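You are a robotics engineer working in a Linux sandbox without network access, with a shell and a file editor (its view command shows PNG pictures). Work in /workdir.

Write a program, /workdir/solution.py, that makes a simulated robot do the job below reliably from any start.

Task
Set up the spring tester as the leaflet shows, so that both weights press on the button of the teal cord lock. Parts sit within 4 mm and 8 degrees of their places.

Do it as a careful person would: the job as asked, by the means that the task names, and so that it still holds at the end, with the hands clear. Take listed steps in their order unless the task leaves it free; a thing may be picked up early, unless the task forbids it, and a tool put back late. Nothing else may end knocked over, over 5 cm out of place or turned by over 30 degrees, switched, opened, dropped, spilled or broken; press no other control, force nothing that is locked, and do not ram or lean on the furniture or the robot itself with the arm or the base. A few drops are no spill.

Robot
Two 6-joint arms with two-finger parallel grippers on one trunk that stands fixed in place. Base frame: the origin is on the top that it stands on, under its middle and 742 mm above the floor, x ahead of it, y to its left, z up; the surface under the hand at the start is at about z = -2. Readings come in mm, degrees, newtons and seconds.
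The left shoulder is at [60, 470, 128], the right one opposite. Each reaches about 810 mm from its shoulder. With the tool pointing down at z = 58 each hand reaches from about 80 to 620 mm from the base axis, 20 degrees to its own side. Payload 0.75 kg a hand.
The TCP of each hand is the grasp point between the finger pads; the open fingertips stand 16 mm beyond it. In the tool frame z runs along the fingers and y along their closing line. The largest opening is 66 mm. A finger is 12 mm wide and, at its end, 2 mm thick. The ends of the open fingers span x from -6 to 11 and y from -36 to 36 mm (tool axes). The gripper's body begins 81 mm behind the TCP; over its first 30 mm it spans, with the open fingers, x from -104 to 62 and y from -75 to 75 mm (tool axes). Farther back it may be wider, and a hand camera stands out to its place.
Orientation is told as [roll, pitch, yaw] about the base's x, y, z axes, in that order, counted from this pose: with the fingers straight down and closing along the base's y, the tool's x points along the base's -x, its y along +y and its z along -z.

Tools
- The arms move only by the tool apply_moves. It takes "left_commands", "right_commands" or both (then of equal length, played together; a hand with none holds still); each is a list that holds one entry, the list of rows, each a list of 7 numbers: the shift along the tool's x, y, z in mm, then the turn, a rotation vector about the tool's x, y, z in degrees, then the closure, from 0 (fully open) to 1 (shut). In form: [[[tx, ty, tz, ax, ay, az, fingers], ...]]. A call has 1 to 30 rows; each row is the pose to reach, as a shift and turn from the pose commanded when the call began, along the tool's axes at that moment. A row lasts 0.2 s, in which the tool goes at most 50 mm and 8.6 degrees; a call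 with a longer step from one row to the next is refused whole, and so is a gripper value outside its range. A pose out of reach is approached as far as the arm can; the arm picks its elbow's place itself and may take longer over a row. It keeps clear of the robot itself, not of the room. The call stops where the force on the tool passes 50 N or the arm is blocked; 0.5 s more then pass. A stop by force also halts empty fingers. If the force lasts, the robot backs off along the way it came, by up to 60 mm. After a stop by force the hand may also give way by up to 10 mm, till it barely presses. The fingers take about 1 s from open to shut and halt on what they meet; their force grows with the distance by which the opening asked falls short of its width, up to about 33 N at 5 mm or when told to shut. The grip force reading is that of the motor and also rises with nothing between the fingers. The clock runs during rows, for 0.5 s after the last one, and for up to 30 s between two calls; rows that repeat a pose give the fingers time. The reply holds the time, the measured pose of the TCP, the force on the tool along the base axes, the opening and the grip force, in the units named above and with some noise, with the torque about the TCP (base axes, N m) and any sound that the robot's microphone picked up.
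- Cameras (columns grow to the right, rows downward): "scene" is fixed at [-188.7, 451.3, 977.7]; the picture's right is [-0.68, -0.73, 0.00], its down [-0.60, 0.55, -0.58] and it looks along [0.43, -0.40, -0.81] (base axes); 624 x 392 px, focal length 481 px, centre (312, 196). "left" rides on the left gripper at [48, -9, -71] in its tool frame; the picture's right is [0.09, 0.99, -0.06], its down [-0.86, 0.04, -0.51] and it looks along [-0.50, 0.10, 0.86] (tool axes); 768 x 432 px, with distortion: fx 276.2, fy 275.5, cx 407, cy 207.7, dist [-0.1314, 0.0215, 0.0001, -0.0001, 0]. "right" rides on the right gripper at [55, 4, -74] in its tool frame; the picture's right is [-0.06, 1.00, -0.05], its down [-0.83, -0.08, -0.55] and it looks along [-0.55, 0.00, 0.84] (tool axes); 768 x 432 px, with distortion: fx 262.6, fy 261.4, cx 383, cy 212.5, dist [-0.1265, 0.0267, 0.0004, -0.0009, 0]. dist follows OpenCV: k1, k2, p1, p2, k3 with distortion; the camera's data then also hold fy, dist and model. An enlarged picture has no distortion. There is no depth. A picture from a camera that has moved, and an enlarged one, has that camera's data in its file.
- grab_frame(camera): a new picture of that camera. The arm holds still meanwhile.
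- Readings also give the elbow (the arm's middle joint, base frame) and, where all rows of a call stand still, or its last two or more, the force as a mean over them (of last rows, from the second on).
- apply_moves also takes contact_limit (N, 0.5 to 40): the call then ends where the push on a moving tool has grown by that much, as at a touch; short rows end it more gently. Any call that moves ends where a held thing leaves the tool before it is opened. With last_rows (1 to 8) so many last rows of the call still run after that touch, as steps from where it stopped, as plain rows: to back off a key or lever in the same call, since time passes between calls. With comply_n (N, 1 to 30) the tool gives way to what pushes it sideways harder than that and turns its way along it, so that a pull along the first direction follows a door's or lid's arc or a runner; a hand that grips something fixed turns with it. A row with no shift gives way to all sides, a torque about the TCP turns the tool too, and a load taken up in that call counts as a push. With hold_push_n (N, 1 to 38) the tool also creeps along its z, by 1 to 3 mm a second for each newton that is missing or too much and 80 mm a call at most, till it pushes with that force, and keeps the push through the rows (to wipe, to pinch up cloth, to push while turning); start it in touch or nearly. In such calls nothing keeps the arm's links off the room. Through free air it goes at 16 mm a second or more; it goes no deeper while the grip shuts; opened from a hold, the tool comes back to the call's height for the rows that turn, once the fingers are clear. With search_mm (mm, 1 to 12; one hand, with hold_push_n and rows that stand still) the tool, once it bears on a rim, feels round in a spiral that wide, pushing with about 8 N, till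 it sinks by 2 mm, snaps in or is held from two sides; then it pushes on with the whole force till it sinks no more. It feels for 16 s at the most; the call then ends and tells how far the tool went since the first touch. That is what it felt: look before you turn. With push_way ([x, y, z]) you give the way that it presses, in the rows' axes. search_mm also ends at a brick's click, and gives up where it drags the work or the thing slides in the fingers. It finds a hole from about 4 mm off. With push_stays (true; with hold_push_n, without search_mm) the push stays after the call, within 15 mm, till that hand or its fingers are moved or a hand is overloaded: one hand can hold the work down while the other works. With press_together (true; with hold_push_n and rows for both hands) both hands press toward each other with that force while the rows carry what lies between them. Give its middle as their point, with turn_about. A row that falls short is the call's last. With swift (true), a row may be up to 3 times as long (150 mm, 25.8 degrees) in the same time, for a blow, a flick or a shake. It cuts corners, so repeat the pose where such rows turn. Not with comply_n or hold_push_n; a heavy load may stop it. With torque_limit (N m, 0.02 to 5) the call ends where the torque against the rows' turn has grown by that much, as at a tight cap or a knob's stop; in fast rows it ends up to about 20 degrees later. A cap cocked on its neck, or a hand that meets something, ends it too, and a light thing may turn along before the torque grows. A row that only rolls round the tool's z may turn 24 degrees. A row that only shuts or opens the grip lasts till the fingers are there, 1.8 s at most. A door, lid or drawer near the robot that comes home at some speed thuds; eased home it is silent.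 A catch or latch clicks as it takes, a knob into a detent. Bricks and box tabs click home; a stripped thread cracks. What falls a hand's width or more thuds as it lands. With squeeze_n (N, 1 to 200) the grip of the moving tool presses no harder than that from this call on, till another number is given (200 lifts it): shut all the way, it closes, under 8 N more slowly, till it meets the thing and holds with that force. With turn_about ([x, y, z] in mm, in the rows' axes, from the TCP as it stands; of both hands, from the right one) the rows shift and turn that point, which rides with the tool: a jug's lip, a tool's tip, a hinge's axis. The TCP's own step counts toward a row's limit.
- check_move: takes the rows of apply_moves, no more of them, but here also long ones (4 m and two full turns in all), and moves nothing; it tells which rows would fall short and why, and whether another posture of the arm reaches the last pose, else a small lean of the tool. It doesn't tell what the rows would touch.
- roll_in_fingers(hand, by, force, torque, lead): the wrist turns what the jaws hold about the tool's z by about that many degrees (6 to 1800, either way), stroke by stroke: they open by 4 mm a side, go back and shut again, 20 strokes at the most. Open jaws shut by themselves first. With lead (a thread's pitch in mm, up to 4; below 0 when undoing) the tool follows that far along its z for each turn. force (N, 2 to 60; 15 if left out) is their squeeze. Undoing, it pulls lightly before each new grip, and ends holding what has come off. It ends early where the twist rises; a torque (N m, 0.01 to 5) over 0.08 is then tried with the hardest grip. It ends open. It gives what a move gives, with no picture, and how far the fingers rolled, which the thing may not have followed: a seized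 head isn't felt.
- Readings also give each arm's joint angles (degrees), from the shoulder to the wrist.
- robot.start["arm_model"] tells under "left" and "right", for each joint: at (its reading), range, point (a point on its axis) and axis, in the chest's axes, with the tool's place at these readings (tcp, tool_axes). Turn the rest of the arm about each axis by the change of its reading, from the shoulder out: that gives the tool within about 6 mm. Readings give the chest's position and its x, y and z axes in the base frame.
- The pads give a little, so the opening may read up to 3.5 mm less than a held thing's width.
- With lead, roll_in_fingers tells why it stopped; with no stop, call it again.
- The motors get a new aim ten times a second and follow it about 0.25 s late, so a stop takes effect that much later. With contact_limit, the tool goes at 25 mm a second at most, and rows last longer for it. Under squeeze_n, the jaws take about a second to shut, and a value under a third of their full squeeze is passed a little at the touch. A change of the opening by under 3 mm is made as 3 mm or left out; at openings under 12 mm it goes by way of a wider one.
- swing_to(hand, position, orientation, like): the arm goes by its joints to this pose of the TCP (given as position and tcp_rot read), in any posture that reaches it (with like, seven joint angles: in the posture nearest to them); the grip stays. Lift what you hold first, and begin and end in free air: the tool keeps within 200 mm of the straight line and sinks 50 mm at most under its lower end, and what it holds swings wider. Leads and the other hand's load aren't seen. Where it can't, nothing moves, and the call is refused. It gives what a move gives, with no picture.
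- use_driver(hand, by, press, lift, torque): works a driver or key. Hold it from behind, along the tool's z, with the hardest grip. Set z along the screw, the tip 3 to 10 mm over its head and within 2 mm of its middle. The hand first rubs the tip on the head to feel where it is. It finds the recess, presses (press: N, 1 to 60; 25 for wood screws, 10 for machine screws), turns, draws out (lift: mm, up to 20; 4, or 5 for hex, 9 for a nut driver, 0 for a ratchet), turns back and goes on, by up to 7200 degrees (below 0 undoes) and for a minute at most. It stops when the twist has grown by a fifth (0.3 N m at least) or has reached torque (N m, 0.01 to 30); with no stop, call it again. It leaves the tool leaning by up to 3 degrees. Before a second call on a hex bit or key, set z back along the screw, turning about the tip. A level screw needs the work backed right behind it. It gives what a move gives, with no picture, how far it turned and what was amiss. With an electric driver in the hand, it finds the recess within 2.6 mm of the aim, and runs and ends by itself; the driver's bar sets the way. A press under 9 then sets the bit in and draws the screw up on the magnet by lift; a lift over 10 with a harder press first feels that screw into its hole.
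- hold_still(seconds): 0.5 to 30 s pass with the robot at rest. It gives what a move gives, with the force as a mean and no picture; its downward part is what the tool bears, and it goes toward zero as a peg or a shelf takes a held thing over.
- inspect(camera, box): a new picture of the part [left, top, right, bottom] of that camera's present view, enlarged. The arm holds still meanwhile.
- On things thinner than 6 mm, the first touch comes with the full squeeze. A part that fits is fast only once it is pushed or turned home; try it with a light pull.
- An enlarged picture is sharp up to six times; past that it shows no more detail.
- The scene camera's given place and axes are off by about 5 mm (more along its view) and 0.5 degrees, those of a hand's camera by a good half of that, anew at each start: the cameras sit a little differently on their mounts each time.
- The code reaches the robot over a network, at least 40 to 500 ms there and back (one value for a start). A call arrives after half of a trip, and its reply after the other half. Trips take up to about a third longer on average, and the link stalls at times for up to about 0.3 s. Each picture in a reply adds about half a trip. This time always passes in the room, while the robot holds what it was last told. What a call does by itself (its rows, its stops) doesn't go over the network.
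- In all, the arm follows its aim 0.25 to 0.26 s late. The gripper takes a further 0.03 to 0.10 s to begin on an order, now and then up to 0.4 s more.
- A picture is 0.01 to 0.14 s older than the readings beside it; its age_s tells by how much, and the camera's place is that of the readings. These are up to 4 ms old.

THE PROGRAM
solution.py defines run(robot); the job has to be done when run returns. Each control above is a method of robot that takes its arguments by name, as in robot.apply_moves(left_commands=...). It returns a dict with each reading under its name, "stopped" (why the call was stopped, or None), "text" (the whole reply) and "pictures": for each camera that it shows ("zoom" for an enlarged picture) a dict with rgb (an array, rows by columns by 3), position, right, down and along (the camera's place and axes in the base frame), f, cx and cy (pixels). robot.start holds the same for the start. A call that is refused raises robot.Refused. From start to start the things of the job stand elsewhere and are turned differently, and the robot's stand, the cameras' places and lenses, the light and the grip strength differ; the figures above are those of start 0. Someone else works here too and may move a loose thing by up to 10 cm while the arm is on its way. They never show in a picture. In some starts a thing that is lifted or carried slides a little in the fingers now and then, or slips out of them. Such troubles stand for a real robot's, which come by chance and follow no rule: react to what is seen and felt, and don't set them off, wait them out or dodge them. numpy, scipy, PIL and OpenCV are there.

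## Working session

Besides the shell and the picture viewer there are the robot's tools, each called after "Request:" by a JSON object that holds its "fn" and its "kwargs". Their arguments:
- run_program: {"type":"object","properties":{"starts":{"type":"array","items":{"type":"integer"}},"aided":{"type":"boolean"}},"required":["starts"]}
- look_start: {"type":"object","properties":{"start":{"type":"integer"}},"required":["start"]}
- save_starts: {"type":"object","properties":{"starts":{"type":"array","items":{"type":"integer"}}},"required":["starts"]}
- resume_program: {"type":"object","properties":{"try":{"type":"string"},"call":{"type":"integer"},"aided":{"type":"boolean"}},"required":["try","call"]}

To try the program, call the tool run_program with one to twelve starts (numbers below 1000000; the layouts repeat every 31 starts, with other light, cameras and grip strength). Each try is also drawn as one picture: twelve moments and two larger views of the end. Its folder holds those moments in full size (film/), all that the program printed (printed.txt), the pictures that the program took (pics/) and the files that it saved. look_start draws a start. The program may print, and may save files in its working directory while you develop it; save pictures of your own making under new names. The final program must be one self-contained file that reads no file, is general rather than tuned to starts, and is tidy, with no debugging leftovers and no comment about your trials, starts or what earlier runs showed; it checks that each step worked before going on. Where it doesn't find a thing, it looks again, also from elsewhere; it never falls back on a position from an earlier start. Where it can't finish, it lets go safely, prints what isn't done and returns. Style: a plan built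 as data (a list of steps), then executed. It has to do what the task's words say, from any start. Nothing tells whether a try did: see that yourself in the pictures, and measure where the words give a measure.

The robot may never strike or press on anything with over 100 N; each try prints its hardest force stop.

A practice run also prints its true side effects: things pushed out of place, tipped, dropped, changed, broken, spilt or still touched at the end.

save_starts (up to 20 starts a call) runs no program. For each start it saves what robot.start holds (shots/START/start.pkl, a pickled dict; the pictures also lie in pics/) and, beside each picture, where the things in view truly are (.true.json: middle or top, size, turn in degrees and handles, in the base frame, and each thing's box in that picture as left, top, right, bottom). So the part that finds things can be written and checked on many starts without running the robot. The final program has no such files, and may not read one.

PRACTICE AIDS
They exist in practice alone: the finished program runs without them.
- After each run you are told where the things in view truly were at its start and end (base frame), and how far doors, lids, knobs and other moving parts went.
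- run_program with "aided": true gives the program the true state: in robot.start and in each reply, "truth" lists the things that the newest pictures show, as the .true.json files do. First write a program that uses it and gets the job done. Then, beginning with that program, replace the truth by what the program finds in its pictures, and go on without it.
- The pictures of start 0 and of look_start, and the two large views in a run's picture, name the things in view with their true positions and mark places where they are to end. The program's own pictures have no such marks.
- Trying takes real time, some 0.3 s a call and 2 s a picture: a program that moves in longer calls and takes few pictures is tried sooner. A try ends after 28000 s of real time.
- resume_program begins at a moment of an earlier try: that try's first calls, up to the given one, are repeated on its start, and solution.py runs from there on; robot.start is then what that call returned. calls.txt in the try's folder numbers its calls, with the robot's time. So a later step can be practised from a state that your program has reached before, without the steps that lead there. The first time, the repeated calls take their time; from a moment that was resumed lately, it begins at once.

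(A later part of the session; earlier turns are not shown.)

Request:
{"fn": "run_program", "kwargs": {"starts": [2015,2016,2017,2018,2019,2020,2021,2022,2023,2024,2025]}}

```text
start 2015: the program ran to its end; ended at 895 s after 507 calls; force stops 0; side effects: none; picture: runs/045_start2015/film.png
truly, at the start (base frame, mm): tester base middle [85.0, 132.0, 7.0], turned -62.0 degrees; brass nest middle [316.0, 24.0, 6.0], turned -153.0 degrees; cord lock middle [250.0, 152.0, 3.0], turned -35.0 degrees; tester post middle [308.0, 350.0, 40.0], turned -25.0 degrees; tester post middle [354.0, 368.0, 40.0], turned -52.0 degrees; guide bridge middle [384.0, 136.0, 5.0], turned 19.0 degrees; push rod middle [289.0, 318.0, 44.0], turned -3.0 degrees; ring weight middle [156.0, -151.0, 7.0], turned 64.0 degrees; ring weight middle [216.0, -34.0, 7.0], turned -130.0 degrees; leaflet middle [484.0, -556.0, 131.0], turned -97.0 degrees; large lock barrel middle [242.0, -364.0, 24.0], turned -44.0 degrees; tester rack middle [346.0, 320.0, 9.0], turned -68.0 degrees; barrel rack middle [220.0, -333.0, 7.0], turned -54.0 degrees; teal lock button middle [241.0, 159.0, 3.0], slid to -0.0 (shut 0.0, open 4.0)
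truly, at the end (base frame, mm): tester base middle [85.0, 131.0, 7.0], turned -63.0 degrees; brass nest middle [85.0, 131.0, 18.0], turned 174.0 degrees; cord lock middle [85.0, 131.0, 26.0], turned -3.0 degrees; tester post middle [105.0, 94.0, 36.0], turned -49.0 degrees; tester post middle [66.0, 169.0, 36.0], turned -121.0 degrees; guide bridge middle [85.0, 132.0, 63.0], turned -63.0 degrees; push rod middle [85.0, 133.0, 85.0], turned -53.0 degrees; ring weight middle [85.0, 133.0, 107.0], turned -74.0 degrees; ring weight middle [85.0, 133.0, 89.0], turned -145.0 degrees; large lock barrel middle [242.0, -364.0, 24.0], turned -44.0 degrees; leaflet middle [484.0, -556.0, 131.0], turned -97.0 degrees; large lock barrel middle [220.0, -333.0, 24.0], turned -89.0 degrees; tester rack middle [347.0, 320.0, 9.0], turned -68.0 degrees; barrel rack middle [220.0, -333.0, 7.0], turned -54.0 degrees
truly, parts that move: teal lock button slides from 0 (shut) to 4 (open) mm: -0 at the start, -0 to 1.3 on the way, 1.3 at the end
The spring tester is set up.

start 2016: the program ran to its end; ended at 992 s after 545 calls; force stops 0; side effects: none; picture: runs/045_start2016/film.png
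truly, at the start (base frame, mm): tester base middle [232.0, 82.0, 4.0], turned -88.0 degrees; brass nest middle [156.0, 240.0, 3.0], turned -152.0 degrees; cord lock middle [289.0, 91.0, 1.0], turned -42.0 degrees; tester post middle [275.0, 329.0, 37.0], turned -178.0 degrees; tester post middle [324.0, 320.0, 37.0], turned 37.0 degrees; guide bridge middle [362.0, 151.0, 2.0], turned -108.0 degrees; push rod middle [429.0, 281.0, 41.0], turned 118.0 degrees; ring weight middle [357.0, -87.0, 4.0], turned 7.0 degrees; ring weight middle [446.0, 79.0, 4.0], turned -110.0 degrees; teal lock button middle [280.0, 98.0, 1.0], slid to -0.0 (shut 0.0, open 4.0); tester rack middle [291.0, 283.0, 6.0], turned -101.0 degrees; leaflet middle [607.0, 73.0, 128.0], turned -94.0 degrees; large lock barrel middle [189.0, -300.0, 21.0], turned -94.0 degrees; large lock barrel middle [171.0, -334.0, 21.0], turned -154.0 degrees; barrel rack middle [171.0, -334.0, 4.0], turned -119.0 degrees; large lock barrel middle [153.0, -367.0, 21.0], turned -109.0 degrees
truly, at the end (base frame, mm): tester base middle [232.0, 82.0, 4.0], turned -88.0 degrees; brass nest middle [232.0, 82.0, 15.0], turned -144.0 degrees; cord lock middle [232.0, 82.0, 23.0], turned 85.0 degrees; tester post middle [233.0, 40.0, 33.0], turned 149.0 degrees; tester post middle [230.0, 124.0, 33.0], turned 9.0 degrees; guide bridge middle [231.0, 82.0, 60.0], turned -88.0 degrees; push rod middle [230.0, 82.0, 82.0], turned 79.0 degrees; ring weight middle [229.0, 81.0, 104.0], turned -111.0 degrees; ring weight middle [230.0, 81.0, 86.0], turned -116.0 degrees; leaflet middle [518.0, -529.0, 128.0], turned -96.0 degrees; tester rack middle [291.0, 283.0, 6.0], turned -101.0 degrees; large lock barrel middle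 [171.0, -334.0, 21.0], turned -154.0 degrees; large lock barrel middle [153.0, -367.0, 21.0], turned -109.0 degrees; large lock barrel middle [189.0, -300.0, 21.0], turned -94.0 degrees; barrel rack middle [171.0, -334.0, 4.0], turned -119.0 degrees; button rack middle [211.0, -696.0, 4.0], turned -97.0 degrees
truly, parts that move: teal lock button slides from 0 (shut) to 4 (open) mm: -0 at the start, -0 to 1.3 on the way, 1.3 at the end
first weight onto the rod: the left arm stopped: stopped in row 7 (left hand): the held thing left the tool; the commanded pose is now the measured one
The spring tester is set up.

start 2017: the program ran to its end; ended at 1214 s after 525 calls; force stops 0; side effects: none; picture: runs/045_start2017/film.png
truly, at the start (base frame, mm): tester base middle [170.0, -63.0, 6.0], turned -48.0 degrees; brass nest middle [381.0, 81.0, 5.0], turned -73.0 degrees; cord lock middle [322.0, -85.0, 2.0], turned 53.0 degrees; tester post middle [231.0, 282.0, 39.0], turned 127.0 degrees; tester post middle [280.0, 272.0, 39.0], turned 54.0 degrees; guide bridge middle [377.0, -110.0, 4.0], turned 77.0 degrees; push rod middle [175.0, 75.0, 42.0], turned 157.0 degrees; ring weight middle [331.0, -36.0, 6.0], turned 6.0 degrees; ring weight middle [212.0, -189.0, 6.0], turned -50.0 degrees; tester rack middle [248.0, 236.0, 8.0], turned -101.0 degrees; teal lock button middle [315.0, -94.0, 2.0], slid to -0.0 (shut 0.0, open 4.0); large lock barrel middle [283.0, -335.0, 22.0], turned -98.0 degrees; leaflet middle [607.0, 55.0, 129.0], turned -91.0 degrees; large lock barrel middle [263.0, -367.0, 22.0], turned -158.0 degrees; barrel rack middle [263.0, -367.0, 6.0], turned -123.0 degrees; large lock barrel middle [242.0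, -399.0, 22.0], turned -113.0 degrees
truly, at the end (base frame, mm): tester base middle [170.0, -63.0, 6.0], turned -48.0 degrees; brass nest middle [170.0, -62.0, 17.0], turned -104.0 degrees; cord lock middle [170.0, -62.0, 24.0], turned -108.0 degrees; tester post middle [198.0, -94.0, 35.0], turned 157.0 degrees; tester post middle [141.0, -32.0, 35.0], turned 19.0 degrees; guide bridge middle [170.0, -63.0, 62.0], turned 132.0 degrees; push rod middle [170.0, -64.0, 83.0], turned 140.0 degrees; ring weight middle [169.0, -65.0, 88.0], turned 19.0 degrees; ring weight middle [170.0, -66.0, 106.0], turned -48.0 degrees; large lock barrel middle [242.0, -399.0, 22.0], turned -113.0 degrees; large lock barrel middle [263.0, -367.0, 22.0], turned -158.0 degrees; large lock barrel middle [283.0, -335.0, 22.0], turned -98.0 degrees; leaflet middle [520.0, -528.0, 129.0], turned -101.0 degrees; barrel rack middle [263.0, -367.0, 6.0], turned -123.0 degrees; tester rack middle [248.0, 236.0, 8.0], turned -101.0 degrees
truly, parts that move: teal lock button slides from 0 (shut) to 4 (open) mm: -0 at the start, -0 to 1.2 on the way, 1.2 at the end
cord lock into the nest, button up: the cord lock can't be made out in the fingers
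The spring tester is set up.

start 2018: the program ran to its end; ended at 961 s after 527 calls; force stops 0; side effects: none; picture: runs/045_start2018/film.png
truly, at the start (base frame, mm): tester base middle [162.0, 150.0, 1.0], turned 31.0 degrees; brass nest middle [187.0, -9.0, 0.0], turned 154.0 degrees; cord lock middle [408.0, 285.0, -2.0], turned -40.0 degrees; tester post middle [284.0, 374.0, 34.0], turned -172.0 degrees; tester post middle [316.0, 335.0, 34.0], turned -42.0 degrees; guide bridge middle [281.0, 9.0, -1.0], turned -120.0 degrees; push rod middle [361.0, -50.0, 38.0], turned 13.0 degrees; ring weight middle [363.0, 140.0, 1.0], turned 1.0 degrees; ring weight middle [240.0, -159.0, 1.0], turned 88.0 degrees; leaflet middle [408.0, -554.0, 125.0], turned -118.0 degrees; tester rack middle [268.0, 328.0, 3.0], turned -141.0 degrees; teal lock button middle [399.0, 292.0, -2.0], slid to -0.0 (shut 0.0, open 4.0); large lock barrel middle [244.0, -307.0, 18.0], turned -121.0 degrees; large lock barrel middle [212.0, -328.0, 18.0], turned 179.0 degrees; barrel rack middle [212.0, -328.0, 1.0], turned -146.0 degrees
truly, at the end (base frame, mm): tester base middle [162.0, 150.0, 1.0], turned 31.0 degrees; brass nest middle [162.0, 150.0, 12.0], turned 154.0 degrees; cord lock middle [162.0, 150.0, 20.0], turned 16.0 degrees; tester post middle [198.0, 172.0, 30.0], turned 149.0 degrees; tester post middle [126.0, 128.0, 30.0], turned -96.0 degrees; guide bridge middle [162.0, 150.0, 57.0], turned -148.0 degrees; push rod middle [161.0, 151.0, 79.0], turned -24.0 degrees; ring weight middle [161.0, 152.0, 83.0], turned -13.0 degrees; ring weight middle [161.0, 153.0, 101.0], turned -127.0 degrees; leaflet middle [408.0, -554.0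, 125.0], turned -118.0 degrees; large lock barrel middle [244.0, -307.0, 18.0], turned -121.0 degrees; tester rack middle [267.0, 328.0, 3.0], turned -141.0 degrees; large lock barrel middle [212.0, -328.0, 18.0], turned 179.0 degrees; large lock barrel middle [180.0, -349.0, 18.0], turned -136.0 degrees; barrel rack middle [212.0, -328.0, 1.0], turned -146.0 degrees; teal lock button middle [162.0, 150.0, 30.0], slid to 1.3 (shut 0.0, open 4.0)
truly, parts that move: teal lock button slides from 0 (shut) to 4 (open) mm: -0 at the start, -0 to 1.3 on the way, 1.3 at the end
The spring tester is set up.

start 2019: the program ran to its end; ended at 985 s after 499 calls; force stops 0; side effects: none; picture: runs/045_start2019/film.png
truly, at the start (base frame, mm): tester base middle [157.0, -58.0, 0.0], turned -82.0 degrees; brass nest middle [171.0, -275.0, -1.0], turned 152.0 degrees; cord lock middle [251.0, 223.0, -3.0], turned -136.0 degrees; tester post middle [314.0, 191.0, 33.0], turned -18.0 degrees; tester post middle [360.0, 171.0, 33.0], turned 91.0 degrees; guide bridge middle [357.0, -231.0, -2.0], turned -113.0 degrees; push rod middle [394.0, 78.0, 37.0], turned -98.0 degrees; ring weight middle [289.0, -99.0, 0.0], turned -150.0 degrees; ring weight middle [363.0, -111.0, 0.0], turned 168.0 degrees; tester rack middle [320.0, 143.0, 2.0], turned -114.0 degrees; teal lock button middle [260.0, 231.0, -3.0], slid to -0.0 (shut 0.0, open 4.0); leaflet middle [587.0, -131.0, 124.0], turned -90.0 degrees
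truly, at the end (base frame, mm): tester base middle [157.0, -58.0, 0.0], turned -82.0 degrees; brass nest middle [157.0, -58.0, 11.0], turned 156.0 degrees; cord lock middle [156.0, -58.0, 19.0], turned -159.0 degrees; tester post middle [163.0, -99.0, 29.0], turned -46.0 degrees; tester post middle [151.0, -16.0, 29.0], turned 62.0 degrees; guide bridge middle [157.0, -57.0, 56.0], turned -82.0 degrees; push rod middle [157.0, -56.0, 78.0], turned -136.0 degrees; ring weight middle [156.0, -56.0, 100.0], turned -126.0 degrees; ring weight middle [157.0, -56.0, 82.0], turned -169.0 degrees; large lock barrel middle [249.0, -498.0, 17.0], turned -71.0 degrees; large lock barrel middle [246.0, -536.0, 17.0], turned -131.0 degrees; barrel rack middle [246.0, -536.0, 0.0], turned -96.0 degrees; large lock barrel middle [242.0, -574.0, 17.0], turned -86.0 degrees; leaflet middle [522.0, -634.0, 124.0], turned -70.0 degrees; tester rack middle [321.0, 144.0, 2.0], turned -114.0 degrees
truly, parts that move: teal lock button slides from 0 (shut) to 4 (open) mm: -0 at the start, -0 to 1.3 on the way, 1.3 at the end
The spring tester is set up.

start 2020: the program ran to its end; ended at 977 s after 510 calls; force stops 0; side effects: none; picture: runs/045_start2020/film.png
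truly, at the start (base frame, mm): tester base middle [284.0, 76.0, 1.0], turned 11.0 degrees; brass nest middle [92.0, -2.0, 0.0], turned 48.0 degrees; cord lock middle [278.0, -55.0, -3.0], turned 134.0 degrees; tester post middle [253.0, 249.0, 34.0], turned -20.0 degrees; tester post middle [302.0, 259.0, 34.0], turned -114.0 degrees; guide bridge middle [85.0, -158.0, -1.0], turned 54.0 degrees; push rod middle [158.0, 259.0, 38.0], turned -163.0 degrees; ring weight middle [167.0, 49.0, 1.0], turned -160.0 degrees; ring weight middle [376.0, -97.0, 1.0], turned -128.0 degrees; teal lock button middle [286.0, -64.0, -3.0], slid to -0.0 (shut 0.0, open 4.0); tester rack middle [286.0, 213.0, 3.0], turned -79.0 degrees; leaflet middle [509.0, 201.0, 125.0], turned -78.0 degrees; large lock barrel middle [230.0, -355.0, 18.0], turned -22.0 degrees; large lock barrel middle [256.0, -383.0, 18.0], turned -82.0 degrees; barrel rack middle [256.0, -383.0, 1.0], turned -47.0 degrees; large lock barrel middle [282.0, -411.0, 18.0], turned -37.0 degrees
truly, at the end (base frame, mm): tester base middle [284.0, 76.0, 1.0], turned 11.0 degrees; brass nest middle [284.0, 76.0, 12.0], turned 56.0 degrees; cord lock middle [284.0, 76.0, 20.0], turned 12.0 degrees; tester post middle [325.0, 85.0, 30.0], turned -28.0 degrees; tester post middle [243.0, 68.0, 30.0], turned -143.0 degrees; guide bridge middle [284.0, 77.0, 57.0], turned -169.0 degrees; push rod middle [284.0, 78.0, 78.0], turned -156.0 degrees; ring weight middle [284.0, 78.0, 83.0], turned -179.0 degrees; ring weight middle [284.0, 78.0, 101.0], turned -101.0 degrees; large lock barrel middle [282.0, -411.0, 18.0], turned -37.0 degrees; large lock barrel middle [256.0, -383.0, 18.0], turned -82.0 degrees; large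 lock barrel middle [230.0, -355.0, 18.0], turned -22.0 degrees; barrel rack middle [256.0, -383.0, 1.0], turned -47.0 degrees; leaflet middle [509.0, 201.0, 125.0], turned -78.0 degrees; tester rack middle [286.0, 213.0, 3.0], turned -79.0 degrees; leaflet middle [615.0, -529.0, 125.0], turned -86.0 degrees
truly, parts that move: teal lock button slides from 0 (shut) to 4 (open) mm: -0 at the start, -0 to 1.3 on the way, 1.3 at the end
bridge onto the posts: the right arm stopped: stopped in row 8 (right hand): the held thing left the tool; the commanded pose is now the measured one
The spring tester is set up.

start 2021: the program ran to its end; ended at 889 s after 498 calls; force stops 0; side effects: none; picture: runs/045_start2021/film.png
truly, at the start (base frame, mm): tester base middle [138.0, -10.0, 6.0], turned -155.0 degrees; brass nest middle [279.0, -241.0, 5.0], turned -163.0 degrees; cord lock middle [284.0, -55.0, 17.0], turned -26.0 degrees; tester post middle [276.0, 226.0, 39.0], turned -20.0 degrees; tester post middle [323.0, 244.0, 39.0], turned -53.0 degrees; guide bridge middle [282.0, 1.0, 4.0], turned 102.0 degrees; push rod middle [70.0, 116.0, 43.0], turned 176.0 degrees; ring weight middle [405.0, -150.0, 6.0], turned -164.0 degrees; ring weight middle [366.0, 45.0, 6.0], turned 79.0 degrees; teal lock button middle [284.0, -44.0, 17.0], slid to -0.0 (shut 0.0, open 4.0); leaflet middle [555.0, 71.0, 130.0], turned -83.0 degrees; tester rack middle [314.0, 196.0, 8.0], turned -70.0 degrees; large lock barrel middle [252.0, -433.0, 23.0], turned -29.0 degrees; large lock barrel middle [274.0, -464.0, 23.0], turned -89.0 degrees; barrel rack middle [274.0, -464.0, 6.0], turned -54.0 degrees
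truly, at the end (base frame, mm): tester base middle [138.0, -10.0, 6.0], turned -155.0 degrees; brass nest middle [139.0, -9.0, 17.0], turned -124.0 degrees; cord lock middle [139.0, -9.0, 25.0], turned 11.0 degrees; tester post middle [100.0, -28.0, 35.0], turned -90.0 degrees; tester post middle [176.0, 8.0, 35.0], turned -90.0 degrees; guide bridge middle [138.0, -10.0, 62.0], turned 25.0 degrees; push rod middle [138.0, -9.0, 84.0], turned -113.0 degrees; ring weight middle [137.0, -8.0, 107.0], turned -120.0 degrees; ring weight middle [137.0, -9.0, 88.0], turned 59.0 degrees; large lock barrel middle [274.0, -464.0, 23.0], turned -89.0 degrees; large lock barrel middle [252.0, -433.0, 23.0], turned -29.0 degrees; large lock barrel middle [297.0, -494.0, 23.0], turned -44.0 degrees; barrel rack middle [274.0, -464.0, 6.0], turned -54.0 degrees; leaflet middle [533.0, -575.0, 130.0], turned -86.0 degrees; tester rack middle [314.0, 196.0, 8.0], turned -69.0 degrees
truly, parts that move: teal lock button slides from 0 (shut) to 4 (open) mm: -0 at the start, -0 to 1.3 on the way, 1.3 at the end
The spring tester is set up.

start 2022: the program ran to its end; ended at 891 s after 510 calls; force stops 0; side effects: none; picture: runs/045_start2022/film.png
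truly, at the start (base frame, mm): tester base middle [204.0, -109.0, 5.0], turned 78.0 degrees; brass nest middle [69.0, -153.0, 4.0], turned -78.0 degrees; cord lock middle [253.0, -177.0, 2.0], turned 149.0 degrees; tester post middle [155.0, 224.0, 38.0], turned 45.0 degrees; tester post middle [201.0, 243.0, 38.0], turned 177.0 degrees; guide bridge middle [231.0, 72.0, 3.0], turned 176.0 degrees; push rod middle [321.0, -71.0, 42.0], turned -3.0 degrees; ring weight middle [342.0, -177.0, 5.0], turned -23.0 degrees; ring weight middle [245.0, -274.0, 5.0], turned -108.0 degrees; teal lock button middle [263.0, -183.0, 2.0], slid to -0.0 (shut 0.0, open 4.0); leaflet middle [497.0, 111.0, 129.0], turned -98.0 degrees; tester rack middle [194.0, 194.0, 7.0], turned -68.0 degrees; large lock barrel middle [200.0, -389.0, 22.0], turned -63.0 degrees; large lock barrel middle [201.0, -427.0, 22.0], turned -123.0 degrees; barrel rack middle [201.0, -427.0, 5.0], turned -88.0 degrees; large lock barrel middle [203.0, -464.0, 22.0], turned -78.0 degrees
truly, at the end (base frame, mm): tester base middle [204.0, -109.0, 5.0], turned 78.0 degrees; brass nest middle [204.0, -110.0, 16.0], turned -79.0 degrees; cord lock middle [204.0, -110.0, 24.0], turned -28.0 degrees; tester post middle [213.0, -68.0, 34.0], turned 101.0 degrees; tester post middle [195.0, -150.0, 34.0], turned -158.0 degrees; guide bridge middle [204.0, -109.0, 61.0], turned -102.0 degrees; push rod middle [203.0, -109.0, 83.0], turned 3.0 degrees; ring weight middle [203.0, -109.0, 105.0], turned -6.0 degrees; ring weight middle [203.0, -109.0, 87.0], turned -91.0 degrees; barrel rack middle [201.0, -427.0, 5.0], turned -88.0 degrees; leaflet middle [494.0, -677.0, 129.0], turned -88.0 degrees; tester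 rack middle [194.0, 195.0, 7.0], turned -67.0 degrees; leaflet middle [497.0, 111.0, 129.0], turned -98.0 degrees; teal lock button middle [204.0, -110.0, 34.0], slid to 1.3 (shut 0.0, open 4.0)
truly, parts that move: teal lock button slides from 0 (shut) to 4 (open) mm: -0 at the start, -0 to 1.3 on the way, 1.3 at the end
The spring tester is set up.

start 2023: the program ran to its end; ended at 998 s after 529 calls; force stops 0; side effects: none; picture: runs/045_start2023/film.png
truly, at the start (base frame, mm): tester base middle [229.0, 55.0, 5.0], turned -141.0 degrees; brass nest middle [330.0, 150.0, 4.0], turned 39.0 degrees; cord lock middle [91.0, 258.0, 1.0], turned -89.0 degrees; tester post middle [153.0, 240.0, 38.0], turned 155.0 degrees; tester post middle [201.0, 254.0, 38.0], turned -140.0 degrees; guide bridge middle [321.0, -65.0, 3.0], turned 29.0 degrees; push rod middle [291.0, 257.0, 41.0], turned -158.0 degrees; ring weight middle [326.0, -165.0, 5.0], turned -127.0 degrees; ring weight middle [206.0, -213.0, 5.0], turned -89.0 degrees; large lock barrel middle [334.0, -328.0, 21.0], turned -18.0 degrees; leaflet middle [614.0, -492.0, 128.0], turned -98.0 degrees; large lock barrel middle [300.0, -310.0, 21.0], turned -63.0 degrees; barrel rack middle [300.0, -310.0, 5.0], turned -28.0 degrees; large lock barrel middle [267.0, -292.0, 21.0], turned -3.0 degrees; button rack middle [372.0, -708.0, 5.0], turned -79.0 degrees; leaflet middle [477.0, 259.0, 128.0], turned -71.0 degrees
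truly, at the end (base frame, mm): tester base middle [229.0, 55.0, 5.0], turned -141.0 degrees; brass nest middle [228.0, 55.0, 16.0], turned 50.0 degrees; cord lock middle [229.0, 55.0, 23.0], turned 25.0 degrees; tester post middle [196.0, 29.0, 34.0], turned 147.0 degrees; tester post middle [261.0, 82.0, 34.0], turned -148.0 degrees; guide bridge middle [228.0, 55.0, 61.0], turned 39.0 degrees; push rod middle [228.0, 55.0, 82.0], turned 175.0 degrees; ring weight middle [228.0, 56.0, 87.0], turned -108.0 degrees; ring weight middle [227.0, 56.0, 105.0], turned -79.0 degrees; large lock barrel middle [334.0, -328.0, 21.0], turned -18.0 degrees; large lock barrel middle [300.0, -310.0, 21.0], turned -63.0 degrees; leaflet middle [477.0, 259.0, 128.0], turned -71.0 degrees; large lock barrel middle [267.0, -292.0, 21.0], turned -3.0 degrees; barrel rack middle [300.0, -310.0, 5.0], turned -28.0 degrees; leaflet middle [614.0, -492.0, 128.0], turned -98.0 degrees; tester rack middle [189.0, 207.0, 7.0], turned -73.0 degrees
truly, parts that move: teal lock button slides from 0 (shut) to 4 (open) mm: -0 at the start, -0 to 1.2 on the way, 1.2 at the end
The spring tester is set up.

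start 2024: the program ran to its end; ended at 1012 s after 584 calls; force stops 0; side effects: none; picture: runs/045_start2024/film.png
truly, at the start (base frame, mm): tester base middle [254.0, -49.0, 6.0], turned -156.0 degrees; brass nest middle [125.0, -118.0, 5.0], turned 117.0 degrees; cord lock middle [375.0, -88.0, 2.0], turned 43.0 degrees; tester post middle [174.0, 247.0, 39.0], turned 41.0 degrees; tester post middle [224.0, 246.0, 39.0], turned 47.0 degrees; guide bridge middle [401.0, -150.0, 4.0], turned -7.0 degrees; push rod middle [412.0, 27.0, 42.0], turned 161.0 degrees; ring weight middle [316.0, -242.0, 6.0], turned 9.0 degrees; ring weight middle [378.0, -322.0, 6.0], turned 82.0 degrees; teal lock button middle [367.0, -96.0, 2.0], slid to -0.0 (shut 0.0, open 4.0); leaflet middle [568.0, 66.0, 129.0], turned -90.0 degrees; tester rack middle [198.0, 205.0, 8.0], turned -92.0 degrees; barrel rack middle [272.0, -515.0, 6.0], turned -108.0 degrees
truly, at the end (base frame, mm): tester base middle [254.0, -49.0, 6.0], turned -156.0 degrees; brass nest middle [254.0, -49.0, 17.0], turned 82.0 degrees; cord lock middle [254.0, -49.0, 24.0], turned -83.0 degrees; tester post middle [216.0, -66.0, 35.0], turned 127.0 degrees; tester post middle [292.0, -31.0, 35.0], turned 95.0 degrees; guide bridge middle [254.0, -49.0, 62.0], turned 24.0 degrees; push rod middle [254.0, -48.0, 83.0], turned 134.0 degrees; ring weight middle [253.0, -48.0, 88.0], turned -30.0 degrees; ring weight middle [254.0, -48.0, 106.0], turned 142.0 degrees; large lock barrel middle [283.0, -479.0, 22.0], turned -83.0 degrees; large lock barrel middle [272.0, -515.0, 22.0], turned -143.0 degrees; large lock barrel middle [260.0, -551.0, 22.0], turned -98.0 degrees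; barrel rack middle [272.0, -515.0, 6.0], turned -108.0 degrees; tester rack middle [198.0, 205.0, 8.0], turned -91.0 degrees
truly, parts that move: teal lock button slides from 0 (shut) to 4 (open) mm: -0 at the start, -0 to 1.3 on the way, 1.3 at the end
first post into the base: the left arm stopped: stopped in row 11 (left hand): the held thing left the tool; the commanded pose is now the measured one
first weight onto the rod: the right arm stopped: stopped in row 12 (right hand): the held thing left the tool; the commanded pose is now the measured one
first weight onto the rod: the right arm stopped: stopped in row 5 (right hand): the held thing left the tool; the commanded pose is now the measured one
The spring tester is set up.

start 2025: the program ran to its end; ended at 1057 s after 573 calls; force stops 0; side effects: none; picture: runs/045_start2025/film.png
truly, at the start (base frame, mm): tester base middle [310.0, 131.0, 6.0], turned -113.0 degrees; brass nest middle [129.0, 80.0, 5.0], turned -144.0 degrees; cord lock middle [411.0, 33.0, 2.0], turned 45.0 degrees; tester post middle [175.0, 297.0, 39.0], turned 25.0 degrees; tester post middle [210.0, 334.0, 39.0], turned 78.0 degrees; guide bridge middle [309.0, -41.0, 4.0], turned 76.0 degrees; push rod middle [233.0, -72.0, 42.0], turned -47.0 degrees; ring weight middle [403.0, -110.0, 6.0], turned -79.0 degrees; ring weight middle [47.0, -108.0, 6.0], turned 32.0 degrees; tester rack middle [223.0, 286.0, 8.0], turned -43.0 degrees; teal lock button middle [403.0, 25.0, 2.0], slid to -0.0 (shut 0.0, open 4.0); leaflet middle [589.0, 133.0, 129.0], turned -93.0 degrees; large lock barrel middle [175.0, -377.0, 22.0], turned -9.0 degrees; large lock barrel middle [206.0, -398.0, 22.0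], turned -69.0 degrees; barrel rack middle [206.0, -398.0, 6.0], turned -34.0 degrees; large lock barrel middle [238.0, -419.0, 22.0], turned -24.0 degrees
truly, at the end (base frame, mm): tester base middle [310.0, 131.0, 6.0], turned -113.0 degrees; brass nest middle [310.0, 131.0, 17.0], turned -121.0 degrees; cord lock middle [310.0, 131.0, 24.0], turned 20.0 degrees; tester post middle [293.0, 93.0, 35.0], turned 135.0 degrees; tester post middle [326.0, 170.0, 35.0], turned 68.0 degrees; guide bridge middle [310.0, 132.0, 62.0], turned 67.0 degrees; push rod middle [310.0, 132.0, 83.0], turned -33.0 degrees; ring weight middle [312.0, 133.0, 106.0], turned -38.0 degrees; ring weight middle [311.0, 132.0, 88.0], turned 69.0 degrees; large lock barrel middle [238.0, -419.0, 22.0], turned -24.0 degrees; large lock barrel middle [206.0, -398.0, 22.0], turned -69.0 degrees; large lock barrel middle [175.0, -377.0, 22.0], turned -9.0 degrees; barrel rack middle [206.0, -398.0, 6.0], turned -34.0 degrees; leaflet middle [505.0, -569.0, 129.0], turned -45.0 degrees; tester rack middle [223.0, 287.0, 8.0], turned -43.0 degrees; teal lock button middle [310.0, 131.0, 34.0], slid to 1.2 (shut 0.0, open 4.0)
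truly, parts that move: teal lock button slides from 0 (shut) to 4 (open) mm: -0 at the start, -0 to 1.2 on the way, 1.2 at the end
The spring tester is set up.
```

Request:
{"fn": "run_program", "kwargs": {"starts": [2026,2027,2028,2029,2030,2031,2032,2033,2034,2035]}}

```text
start 2026: the program ran to its end; ended at 976 s after 506 calls; force stops 0; side effects: none; picture: runs/046_start2026/film.png
truly, at the start (base frame, mm): tester base middle [261.0, -78.0, 7.0], turned 70.0 degrees; brass nest middle [124.0, -80.0, 6.0], turned -99.0 degrees; cord lock middle [319.0, -101.0, 4.0], turned -170.0 degrees; tester post middle [321.0, 200.0, 40.0], turned -147.0 degrees; tester post middle [370.0, 192.0, 40.0], turned 98.0 degrees; guide bridge middle [279.0, -243.0, 5.0], turned -159.0 degrees; push rod middle [212.0, 175.0, 44.0], turned -166.0 degrees; ring weight middle [62.0, -263.0, 8.0], turned -146.0 degrees; ring weight middle [168.0, -219.0, 8.0], turned 101.0 degrees; teal lock button middle [330.0, -99.0, 4.0], slid to -0.0 (shut 0.0, open 4.0); tester rack middle [338.0, 155.0, 9.0], turned -100.0 degrees; leaflet middle [560.0, -102.0, 131.0], turned -98.0 degrees; large lock barrel middle [259.0, -438.0, 24.0], turned -73.0 degrees; large lock barrel middle [254.0, -476.0, 24.0], turned -133.0 degrees; barrel rack middle [254.0, -476.0, 7.0], turned -98.0 degrees; large lock barrel middle [249.0, -513.0, 24.0], turned -88.0 degrees
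truly, at the end (base frame, mm): tester base middle [262.0, -78.0, 7.0], turned 71.0 degrees; brass nest middle [262.0, -78.0, 18.0], turned -119.0 degrees; cord lock middle [262.0, -78.0, 26.0], turned 42.0 degrees; tester post middle [276.0, -38.0, 36.0], turned -167.0 degrees; tester post middle [248.0, -117.0, 36.0], turned 81.0 degrees; guide bridge middle [262.0, -77.0, 63.0], turned -110.0 degrees; push rod middle [261.0, -76.0, 85.0], turned -169.0 degrees; ring weight middle [261.0, -76.0, 108.0], turned -169.0 degrees; ring weight middle [261.0, -76.0, 89.0], turned 83.0 degrees; large lock barrel middle [259.0, -438.0, 24.0], turned -73.0 degrees; large lock barrel middle [254.0, -476.0, 24.0], turned -133.0 degrees; large lock barrel middle [249.0, -513.0, 24.0], turned -88.0 degrees; barrel rack middle [254.0, -476.0, 7.0], turned -98.0 degrees; leaflet middle [473.0, -726.0, 131.0], turned -113.0 degrees; tester rack middle [338.0, 155.0, 9.0], turned -100.0 degrees
truly, parts that move: teal lock button slides from 0 (shut) to 4 (open) mm: -0 at the start, -0 to 2.4 on the way, 1.3 at the end
The spring tester is set up.

start 2027: the program ran to its end; ended at 933 s after 508 calls; force stops 0; side effects: none; picture: runs/046_start2027/film.png
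truly, at the start (base frame, mm): tester base middle [258.0, 35.0, 1.0], turned 80.0 degrees; brass nest middle [66.0, -221.0, 0.0], turned 26.0 degrees; cord lock middle [262.0, -120.0, -3.0], turned 176.0 degrees; tester post middle [290.0, 274.0, 34.0], turned 64.0 degrees; tester post middle [338.0, 259.0, 34.0], turned 105.0 degrees; guide bridge middle [298.0, -134.0, -1.0], turned 55.0 degrees; push rod middle [61.0, 207.0, 37.0], turned 70.0 degrees; ring weight middle [81.0, 130.0, 1.0], turned -50.0 degrees; ring weight middle [358.0, 34.0, 1.0], turned -14.0 degrees; leaflet middle [539.0, 18.0, 124.0], turned -83.0 degrees; teal lock button middle [273.0, -121.0, -3.0], slid to -0.0 (shut 0.0, open 4.0); tester rack middle [302.0, 226.0, 3.0], turned -107.0 degrees; large lock barrel middle [297.0, -348.0, 17.0], turned -49.0 degrees; large lock barrel middle [307.0, -385.0, 17.0], turned -109.0 degrees; barrel rack middle [307.0, -385.0, 1.0], turned -74.0 degrees; large lock barrel middle [317.0, -421.0, 17.0], turned -64.0 degrees
truly, at the end (base frame, mm): tester base middle [258.0, 35.0, 1.0], turned 80.0 degrees; brass nest middle [258.0, 35.0, 12.0], turned 33.0 degrees; cord lock middle [258.0, 35.0, 19.0], turned 20.0 degrees; tester post middle [265.0, 76.0, 30.0], turned 41.0 degrees; tester post middle [251.0, -6.0, 30.0], turned 70.0 degrees; guide bridge middle [258.0, 35.0, 57.0], turned 80.0 degrees; push rod middle [258.0, 36.0, 78.0], turned 87.0 degrees; ring weight middle [258.0, 36.0, 101.0], turned -30.0 degrees; ring weight middle [258.0, 37.0, 83.0], turned -24.0 degrees; large lock barrel middle [317.0, -421.0, 17.0], turned -64.0 degrees; large lock barrel middle [307.0, -385.0, 17.0], turned -109.0 degrees; large lock barrel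 middle [297.0, -348.0, 17.0], turned -49.0 degrees; barrel rack middle [307.0, -385.0, 1.0], turned -74.0 degrees; leaflet middle [563.0, -546.0, 124.0], turned -122.0 degrees; tester rack middle [302.0, 227.0, 3.0], turned -107.0 degrees
truly, parts that move: teal lock button slides from 0 (shut) to 4 (open) mm: -0 at the start, -0 to 1.2 on the way, 1.2 at the end
The spring tester is set up.

start 2028: the program ran to its end; ended at 967 s after 540 calls; force stops 0; side effects: none; picture: runs/046_start2028/film.png
truly, at the start (base frame, mm): tester base middle [288.0, 24.0, 5.0], turned -160.0 degrees; brass nest middle [99.0, -74.0, 4.0], turned -86.0 degrees; cord lock middle [114.0, 66.0, 1.0], turned 24.0 degrees; tester post middle [234.0, 191.0, 38.0], turned 89.0 degrees; tester post middle [280.0, 208.0, 38.0], turned 178.0 degrees; guide bridge middle [233.0, -125.0, 3.0], turned -162.0 degrees; push rod middle [221.0, 296.0, 41.0], turned -148.0 degrees; ring weight middle [77.0, -259.0, 5.0], turned 179.0 degrees; ring weight middle [335.0, -215.0, 5.0], turned 92.0 degrees; leaflet middle [502.0, 91.0, 128.0], turned -78.0 degrees; tester rack middle [272.0, 160.0, 7.0], turned -70.0 degrees; large lock barrel middle [246.0, -404.0, 21.0], turned -20.0 degrees; large lock barrel middle [272.0, -431.0, 21.0], turned -80.0 degrees; barrel rack middle [272.0, -431.0, 5.0], turned -45.0 degrees; large lock barrel middle [299.0, -457.0, 21.0], turned -35.0 degrees
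truly, at the end (base frame, mm): tester base middle [288.0, 24.0, 5.0], turned -160.0 degrees; brass nest middle [288.0, 24.0, 16.0], turned -72.0 degrees; cord lock middle [287.0, 24.0, 23.0], turned -10.0 degrees; tester post middle [248.0, 9.0, 34.0], turned 75.0 degrees; tester post middle [327.0, 39.0, 34.0], turned 179.0 degrees; guide bridge middle [288.0, 24.0, 61.0], turned -160.0 degrees; push rod middle [289.0, 24.0, 82.0], turned -86.0 degrees; ring weight middle [289.0, 24.0, 105.0], turned -72.0 degrees; ring weight middle [288.0, 24.0, 87.0], turned 111.0 degrees; large lock barrel middle [299.0, -457.0, 21.0], turned -35.0 degrees; large lock barrel middle [272.0, -431.0, 21.0], turned -80.0 degrees; large lock barrel middle [246.0, -404.0, 21.0], turned -20.0 degrees; barrel rack middle [272.0, -431.0, 5.0], turned -45.0 degrees; leaflet middle [531.0, -606.0, 128.0], turned -109.0 degrees; tester rack middle [272.0, 160.0, 7.0], turned -70.0 degrees
truly, parts that move: teal lock button slides from 0 (shut) to 4 (open) mm: -0 at the start, -0 to 1.2 on the way, 1.2 at the end
The spring tester is set up.

start 2029: the program ran to its end; ended at 1144 s after 742 calls; force stops 0; side effects: none; picture: runs/046_start2029/film.png
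truly, at the start (base frame, mm): tester base middle [142.0, 212.0, -1.0], turned 163.0 degrees; brass nest middle [58.0, 273.0, -2.0], turned 68.0 degrees; cord lock middle [154.0, 67.0, -5.0], turned 168.0 degrees; tester post middle [288.0, 412.0, 32.0], turned 129.0 degrees; tester post middle [337.0, 408.0, 32.0], turned 7.0 degrees; guide bridge middle [223.0, -118.0, -3.0], turned 154.0 degrees; push rod middle [281.0, 131.0, 36.0], turned 142.0 degrees; ring weight middle [312.0, 258.0, -1.0], turned 161.0 degrees; ring weight middle [281.0, 4.0, -1.0], turned 163.0 degrees; leaflet middle [375.0, -515.0, 123.0], turned -73.0 degrees; barrel rack middle [119.0, -312.0, -1.0], turned -117.0 degrees; tester rack middle [309.0, 368.0, 1.0], turned -94.0 degrees
truly, at the end (base frame, mm): tester base middle [142.0, 212.0, -1.0], turned 163.0 degrees; brass nest middle [253.0, 21.0, -2.0], turned 125.0 degrees; cord lock middle [134.0, -64.0, -4.0], turned -26.0 degrees; tester post middle [288.0, 412.0, 32.0], turned 129.0 degrees; tester post middle [337.0, 408.0, 32.0], turned 7.0 degrees; guide bridge middle [223.0, -118.0, -3.0], turned 154.0 degrees; push rod middle [281.0, 131.0, 36.0], turned 142.0 degrees; ring weight middle [312.0, 258.0, -1.0], turned 161.0 degrees; ring weight middle [282.0, 4.0, -1.0], turned 164.0 degrees; leaflet middle [375.0, -515.0, 123.0], turned -73.0 degrees; tester rack middle [309.0, 368.0, 1.0], turned -94.0 degrees
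truly, parts that move: teal lock button slides from 0 (shut) to 4 (open) mm: -0 at the start, -0 to -0 on the way, -0 at the end
nest into the base's pocket: the base is nowhere to be seen
nest into the base's pocket: the base is nowhere to be seen
nest into the base's pocket: the base is nowhere to be seen
nest into the base's pocket: the base is nowhere to be seen
nest into the base's pocket: the base is nowhere to be seen
nest into the base's pocket: the left arm stopped: stopped in row 9 (left hand): the held thing left the tool; the commanded pose is now the measured one
nest into the base's pocket: the left arm stopped: stopped in row 10 (left hand): the held thing left the tool; the commanded pose is now the measured one
lay the part down: the fingers do not hold the nest
Not done: nest into the base's pocket; cord lock into the nest, button up; first post into the base; second post into the base; bridge onto the posts; push rod through the bridge; first weight onto the rod; second weight onto the rod; check the tester from the side; take both hands away

start 2030: the program ran to its end; ended at 1045 s after 534 calls; force stops 0; side effects: none; picture: runs/046_start2030/film.png
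truly, at the start (base frame, mm): tester base middle [248.0, -41.0, 4.0], turned -13.0 degrees; brass nest middle [404.0, -42.0, 3.0], turned -7.0 degrees; cord lock middle [195.0, 252.0, 0.0], turned -51.0 degrees; tester post middle [301.0, 150.0, 37.0], turned -56.0 degrees; tester post middle [350.0, 138.0, 37.0], turned 105.0 degrees; guide bridge middle [191.0, -181.0, 2.0], turned -20.0 degrees; push rod middle [406.0, 66.0, 40.0], turned -11.0 degrees; ring weight middle [319.0, -227.0, 4.0], turned -95.0 degrees; ring weight middle [360.0, -154.0, 4.0], turned -53.0 degrees; tester rack middle [315.0, 103.0, 6.0], turned -104.0 degrees; leaflet middle [609.0, 54.0, 127.0], turned -91.0 degrees; large lock barrel middle [243.0, -395.0, 20.0], turned -94.0 degrees; barrel rack middle [224.0, -428.0, 4.0], turned -119.0 degrees
truly, at the end (base frame, mm): tester base middle [248.0, -41.0, 4.0], turned -13.0 degrees; brass nest middle [248.0, -40.0, 15.0], turned -3.0 degrees; cord lock middle [248.0, -40.0, 22.0], turned -43.0 degrees; tester post middle [289.0, -50.0, 33.0], turned -68.0 degrees; tester post middle [207.0, -31.0, 33.0], turned 76.0 degrees; guide bridge middle [249.0, -41.0, 60.0], turned -13.0 degrees; push rod middle [249.0, -42.0, 81.0], turned -38.0 degrees; ring weight middle [250.0, -42.0, 104.0], turned -77.0 degrees; ring weight middle [250.0, -41.0, 86.0], turned -35.0 degrees; large lock barrel middle [243.0, -395.0, 20.0], turned -94.0 degrees; large lock barrel middle [224.0, -428.0, 20.0], turned -154.0 degrees; barrel rack middle [224.0, -428.0, 4.0], turned -119.0 degrees; leaflet middle [525.0, -680.0, 127.0], turned -93.0 degrees
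truly, parts that move: teal lock button slides from 0 (shut) to 4 (open) mm: -0 at the start, -0 to 1.2 on the way, 1.2 at the end
The spring tester is set up.

start 2031: the program ran to its end; ended at 1100 s after 585 calls; force stops 0; side effects: none; picture: runs/046_start2031/film.png
truly, at the start (base frame, mm): tester base middle [183.0, 64.0, 2.0], turned -108.0 degrees; brass nest middle [288.0, 95.0, 1.0], turned 124.0 degrees; cord lock middle [215.0, -42.0, -1.0], turned -118.0 degrees; tester post middle [45.0, 274.0, 35.0], turned 90.0 degrees; tester post middle [91.0, 295.0, 35.0], turned -20.0 degrees; guide bridge middle [288.0, -121.0, 0.0], turned -66.0 degrees; push rod middle [297.0, 331.0, 39.0], turned 161.0 degrees; ring weight middle [320.0, 59.0, 2.0], turned -152.0 degrees; ring weight middle [174.0, -286.0, 2.0], turned -59.0 degrees; leaflet middle [496.0, 13.0, 126.0], turned -83.0 degrees; teal lock button middle [220.0, -32.0, -1.0], slid to -0.0 (shut 0.0, open 4.0); tester rack middle [86.0, 246.0, 4.0], turned -65.0 degrees; large lock barrel middle [286.0, -406.0, 19.0], turned -35.0 degrees; large lock barrel middle [305.0, -439.0, 19.0], turned -95.0 degrees; barrel rack middle [305.0, -439.0, 2.0], turned -60.0 degrees
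truly, at the end (base frame, mm): tester base middle [184.0, 65.0, 2.0], turned -108.0 degrees; brass nest middle [183.0, 65.0, 13.0], turned 114.0 degrees; cord lock middle [183.0, 65.0, 21.0], turned 9.0 degrees; tester post middle [196.0, 105.0, 31.0], turned 108.0 degrees; tester post middle [171.0, 25.0, 31.0], turned 99.0 degrees; guide bridge middle [184.0, 65.0, 58.0], turned -108.0 degrees; push rod middle [185.0, 66.0, 80.0], turned 112.0 degrees; ring weight middle [185.0, 65.0, 84.0], turned -171.0 degrees; ring weight middle [186.0, 66.0, 102.0], turned 102.0 degrees; large lock barrel middle [305.0, -439.0, 19.0], turned -95.0 degrees; large lock barrel middle [286.0, -406.0, 19.0], turned -35.0 degrees; large lock barrel middle [325.0, -472.0, 19.0], turned -50.0 degrees; barrel rack middle [305.0, -439.0, 2.0], turned -60.0 degrees; leaflet middle [552.0, -504.0, 126.0], turned -88.0 degrees; tester rack middle [86.0, 246.0, 4.0], turned -65.0 degrees
truly, parts that move: teal lock button slides from 0 (shut) to 4 (open) mm: -0 at the start, -0 to 1.2 on the way, 1.2 at the end
The spring tester is set up.

start 2032: the program ran to its end; ended at 899 s after 519 calls; force stops 0; side effects: none; picture: runs/046_start2032/film.png
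truly, at the start (base frame, mm): tester base middle [198.0, -39.0, 3.0], turned 130.0 degrees; brass nest middle [303.0, 31.0, 2.0], turned -12.0 degrees; cord lock middle [415.0, 22.0, -1.0], turned -109.0 degrees; tester post middle [251.0, 181.0, 36.0], turned -6.0 degrees; tester post middle [300.0, 170.0, 36.0], turned -61.0 degrees; guide bridge middle [236.0, -430.0, 1.0], turned 10.0 degrees; push rod middle [229.0, 251.0, 40.0], turned -96.0 degrees; ring weight middle [298.0, -265.0, 3.0], turned -107.0 degrees; ring weight middle [251.0, -196.0, 3.0], turned 63.0 degrees; tester rack middle [267.0, 134.0, 5.0], turned -102.0 degrees; teal lock button middle [419.0, 32.0, -1.0], slid to -0.0 (shut 0.0, open 4.0); leaflet middle [558.0, -166.0, 127.0], turned -97.0 degrees
truly, at the end (base frame, mm): tester base middle [198.0, -39.0, 3.0], turned 130.0 degrees; brass nest middle [198.0, -38.0, 14.0], turned -36.0 degrees; cord lock middle [198.0, -38.0, 22.0], turned 99.0 degrees; tester post middle [170.0, -6.0, 32.0], turned -29.0 degrees; tester post middle [225.0, -70.0, 32.0], turned -83.0 degrees; guide bridge middle [197.0, -39.0, 59.0], turned 130.0 degrees; push rod middle [197.0, -39.0, 80.0], turned -116.0 degrees; ring weight middle [196.0, -39.0, 103.0], turned -86.0 degrees; ring weight middle [197.0, -39.0, 85.0], turned 86.0 degrees; large lock barrel middle [191.0, -520.0, 20.0], turned -108.0 degrees; large lock barrel middle [165.0, -548.0, 20.0], turned -168.0 degrees; barrel rack middle [165.0, -548.0, 3.0], turned -133.0 degrees; large lock barrel middle [139.0, -576.0, 20.0], turned -123.0 degrees; leaflet middle [394.0, -727.0, 127.0], turned -79.0 degrees; leaflet middle [558.0, -166.0, 127.0], turned -97.0 degrees; tester rack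 middle [267.0, 134.0, 5.0], turned -102.0 degrees
truly, parts that move: teal lock button slides from 0 (shut) to 4 (open) mm: -0 at the start, -0 to 1.3 on the way, 1.3 at the end
The spring tester is set up.

start 2033: the program ran to its end; ended at 950 s after 524 calls; force stops 0; side effects: none; picture: runs/046_start2033/film.png
truly, at the start (base frame, mm): tester base middle [293.0, 40.0, 8.0], turned 49.0 degrees; brass nest middle [166.0, 59.0, 7.0], turned -74.0 degrees; tester post middle [331.0, 298.0, 41.0], turned -170.0 degrees; tester post middle [380.0, 307.0, 41.0], turned 126.0 degrees; guide bridge middle [378.0, -165.0, 6.0], turned 42.0 degrees; push rod middle [346.0, 402.0, 44.0], turned -46.0 degrees; ring weight middle [238.0, -151.0, 8.0], turned -28.0 degrees; ring weight middle [173.0, -226.0, 8.0], turned 101.0 degrees; leaflet middle [478.0, -592.0, 131.0], turned -81.0 degrees; tester rack middle [363.0, 261.0, 10.0], turned -80.0 degrees; large lock barrel middle [195.0, -367.0, 24.0], turned -110.0 degrees; large lock barrel middle [214.0, -334.0, 24.0], turned -155.0 degrees; large lock barrel middle [232.0, -301.0, 24.0], turned -95.0 degrees; barrel rack middle [214.0, -334.0, 8.0], turned -120.0 degrees; leaflet middle [579.0, 119.0, 131.0], turned -102.0 degrees
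truly, at the end (base frame, mm): tester base middle [293.0, 40.0, 8.0], turned 49.0 degrees; brass nest middle [293.0, 40.0, 19.0], turned -67.0 degrees; cord lock middle [293.0, 40.0, 26.0], turned -161.0 degrees; tester post middle [320.0, 72.0, 37.0], turned 171.0 degrees; tester post middle [266.0, 8.0, 37.0], turned 90.0 degrees; guide bridge middle [293.0, 40.0, 64.0], turned 49.0 degrees; push rod middle [293.0, 39.0, 85.0], turned -92.0 degrees; ring weight middle [294.0, 39.0, 90.0], turned -25.0 degrees; ring weight middle [294.0, 39.0, 108.0], turned 102.0 degrees; large lock barrel middle [195.0, -367.0, 24.0], turned -110.0 degrees; large lock barrel middle [214.0, -334.0, 24.0], turned -155.0 degrees; leaflet middle [478.0, -592.0, 131.0], turned -81.0 degrees; large lock barrel middle [232.0, -301.0, 24.0], turned -95.0 degrees; barrel rack middle [214.0, -334.0, 8.0], turned -120.0 degrees; tester rack middle [362.0, 262.0, 10.0], turned -80.0 degrees
truly, parts that move: teal lock button slides from 0 (shut) to 4 (open) mm: -0 at the start, -0 to 1.2 on the way, 1.2 at the end
The spring tester is set up.

start 2034: the program ran to its end; ended at 1031 s after 595 calls; force stops 0; side effects: none; picture: runs/046_start2034/film.png
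truly, at the start (base frame, mm): tester base middle [281.0, -10.0, 0.0], turned -117.0 degrees; brass nest middle [263.0, -108.0, -1.0], turned 171.0 degrees; cord lock middle [377.0, 76.0, -3.0], turned 130.0 degrees; tester post middle [245.0, 252.0, 33.0], turned 78.0 degrees; tester post middle [284.0, 283.0, 33.0], turned 103.0 degrees; guide bridge middle [388.0, -147.0, -2.0], turned 159.0 degrees; push rod middle [165.0, -16.0, 37.0], turned -37.0 degrees; ring weight middle [310.0, -263.0, 0.0], turned 17.0 degrees; ring weight middle [401.0, -35.0, 0.0], turned -98.0 degrees; teal lock button middle [385.0, 67.0, -3.0], slid to -0.0 (shut 0.0, open 4.0); leaflet middle [586.0, -62.0, 124.0], turned -82.0 degrees; tester rack middle [291.0, 235.0, 2.0], turned -51.0 degrees; large lock barrel middle [335.0, -444.0, 17.0], turned -90.0 degrees
truly, at the end (base frame, mm): tester base middle [281.0, -10.0, 0.0], turned -117.0 degrees; brass nest middle [281.0, -10.0, 11.0], turned 171.0 degrees; cord lock middle [281.0, -10.0, 19.0], turned 172.0 degrees; tester post middle [262.0, -48.0, 29.0], turned 54.0 degrees; tester post middle [300.0, 27.0, 29.0], turned 82.0 degrees; guide bridge middle [280.0, -10.0, 56.0], turned -117.0 degrees; push rod middle [280.0, -11.0, 78.0], turned 6.0 degrees; ring weight middle [279.0, -12.0, 101.0], turned 50.0 degrees; ring weight middle [279.0, -12.0, 82.0], turned -70.0 degrees; large lock barrel middle [335.0, -444.0, 17.0], turned -90.0 degrees; large lock barrel middle [319.0, -478.0, 17.0], turned -150.0 degrees; large lock barrel middle [303.0, -513.0, 17.0], turned -105.0 degrees; barrel rack middle [319.0, -478.0, 0.0], turned -115.0 degrees; tester rack middle [290.0, 235.0, 2.0], turned -50.0 degrees;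 leaflet middle [585.0, -589.0, 124.0], turned -65.0 degrees
truly, parts that move: teal lock button slides from 0 (shut) to 4 (open) mm: -0 at the start, -0 to 2.7 on the way, 1.3 at the end
push rod through the bridge: the push rod caught on the rim
first weight onto the rod: the right arm stopped: stopped in row 7 (right hand): the held thing left the tool; the commanded pose is now the measured one
The spring tester is set up.

start 2035: the program ran to its end; ended at 1078 s after 523 calls; force stops 0; side effects: none; picture: runs/046_start2035/film.png
truly, at the start (base frame, mm): tester base middle [310.0, 103.0, -1.0], turned -109.0 degrees; brass nest middle [149.0, 172.0, -2.0], turned 118.0 degrees; cord lock middle [417.0, -24.0, -4.0], turned -132.0 degrees; tester post middle [303.0, 355.0, 32.0], turned 173.0 degrees; tester post middle [353.0, 359.0, 32.0], turned 116.0 degrees; guide bridge middle [470.0, 221.0, -3.0], turned -78.0 degrees; push rod middle [359.0, 4.0, 36.0], turned 180.0 degrees; ring weight middle [119.0, 69.0, -1.0], turned -34.0 degrees; ring weight middle [306.0, -54.0, -1.0], turned -1.0 degrees; tester rack middle [331.0, 315.0, 1.0], turned -85.0 degrees; teal lock button middle [424.0, -15.0, -4.0], slid to -0.0 (shut 0.0, open 4.0); leaflet middle [606.0, -32.0, 123.0], turned -91.0 degrees; large lock barrel middle [150.0, -346.0, 16.0], turned -5.0 degrees; large lock barrel middle [183.0, -365.0, 16.0], turned -65.0 degrees; large lock barrel middle [216.0, -383.0, 16.0], turned -20.0 degrees; barrel rack middle [183.0, -365.0, -1.0], turned -30.0 degrees
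truly, at the end (base frame, mm): tester base middle [310.0, 103.0, -1.0], turned -109.0 degrees; brass nest middle [310.0, 102.0, 10.0], turned 127.0 degrees; cord lock middle [311.0, 102.0, 18.0], turned -47.0 degrees; tester post middle [296.0, 63.0, 28.0], turned 129.0 degrees; tester post middle [324.0, 142.0, 28.0], turned 93.0 degrees; guide bridge middle [310.0, 103.0, 55.0], turned -109.0 degrees; push rod middle [310.0, 104.0, 77.0], turned -165.0 degrees; ring weight middle [309.0, 105.0, 99.0], turned -4.0 degrees; ring weight middle [309.0, 104.0, 81.0], turned 10.0 degrees; large lock barrel middle [216.0, -383.0, 16.0], turned -20.0 degrees; large lock barrel middle [183.0, -365.0, 16.0], turned -65.0 degrees; tester rack middle [331.0, 314.0, 1.0], turned -86.0 degrees; barrel rack middle [183.0, -365.0, -1.0], turned -30.0 degrees; large lock barrel middle [150.0, -346.0, 16.0], turned -5.0 degrees; leaflet middle [540.0, -610.0, 123.0], turned -86.0 degrees; teal lock button middle [311.0, 103.0, 28.0], slid to 1.3 (shut 0.0, open 4.0)
truly, parts that move: teal lock button slides from 0 (shut) to 4 (open) mm: -0 at the start, -0 to 1.3 on the way, 1.3 at the end
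The spring tester is set up.
```

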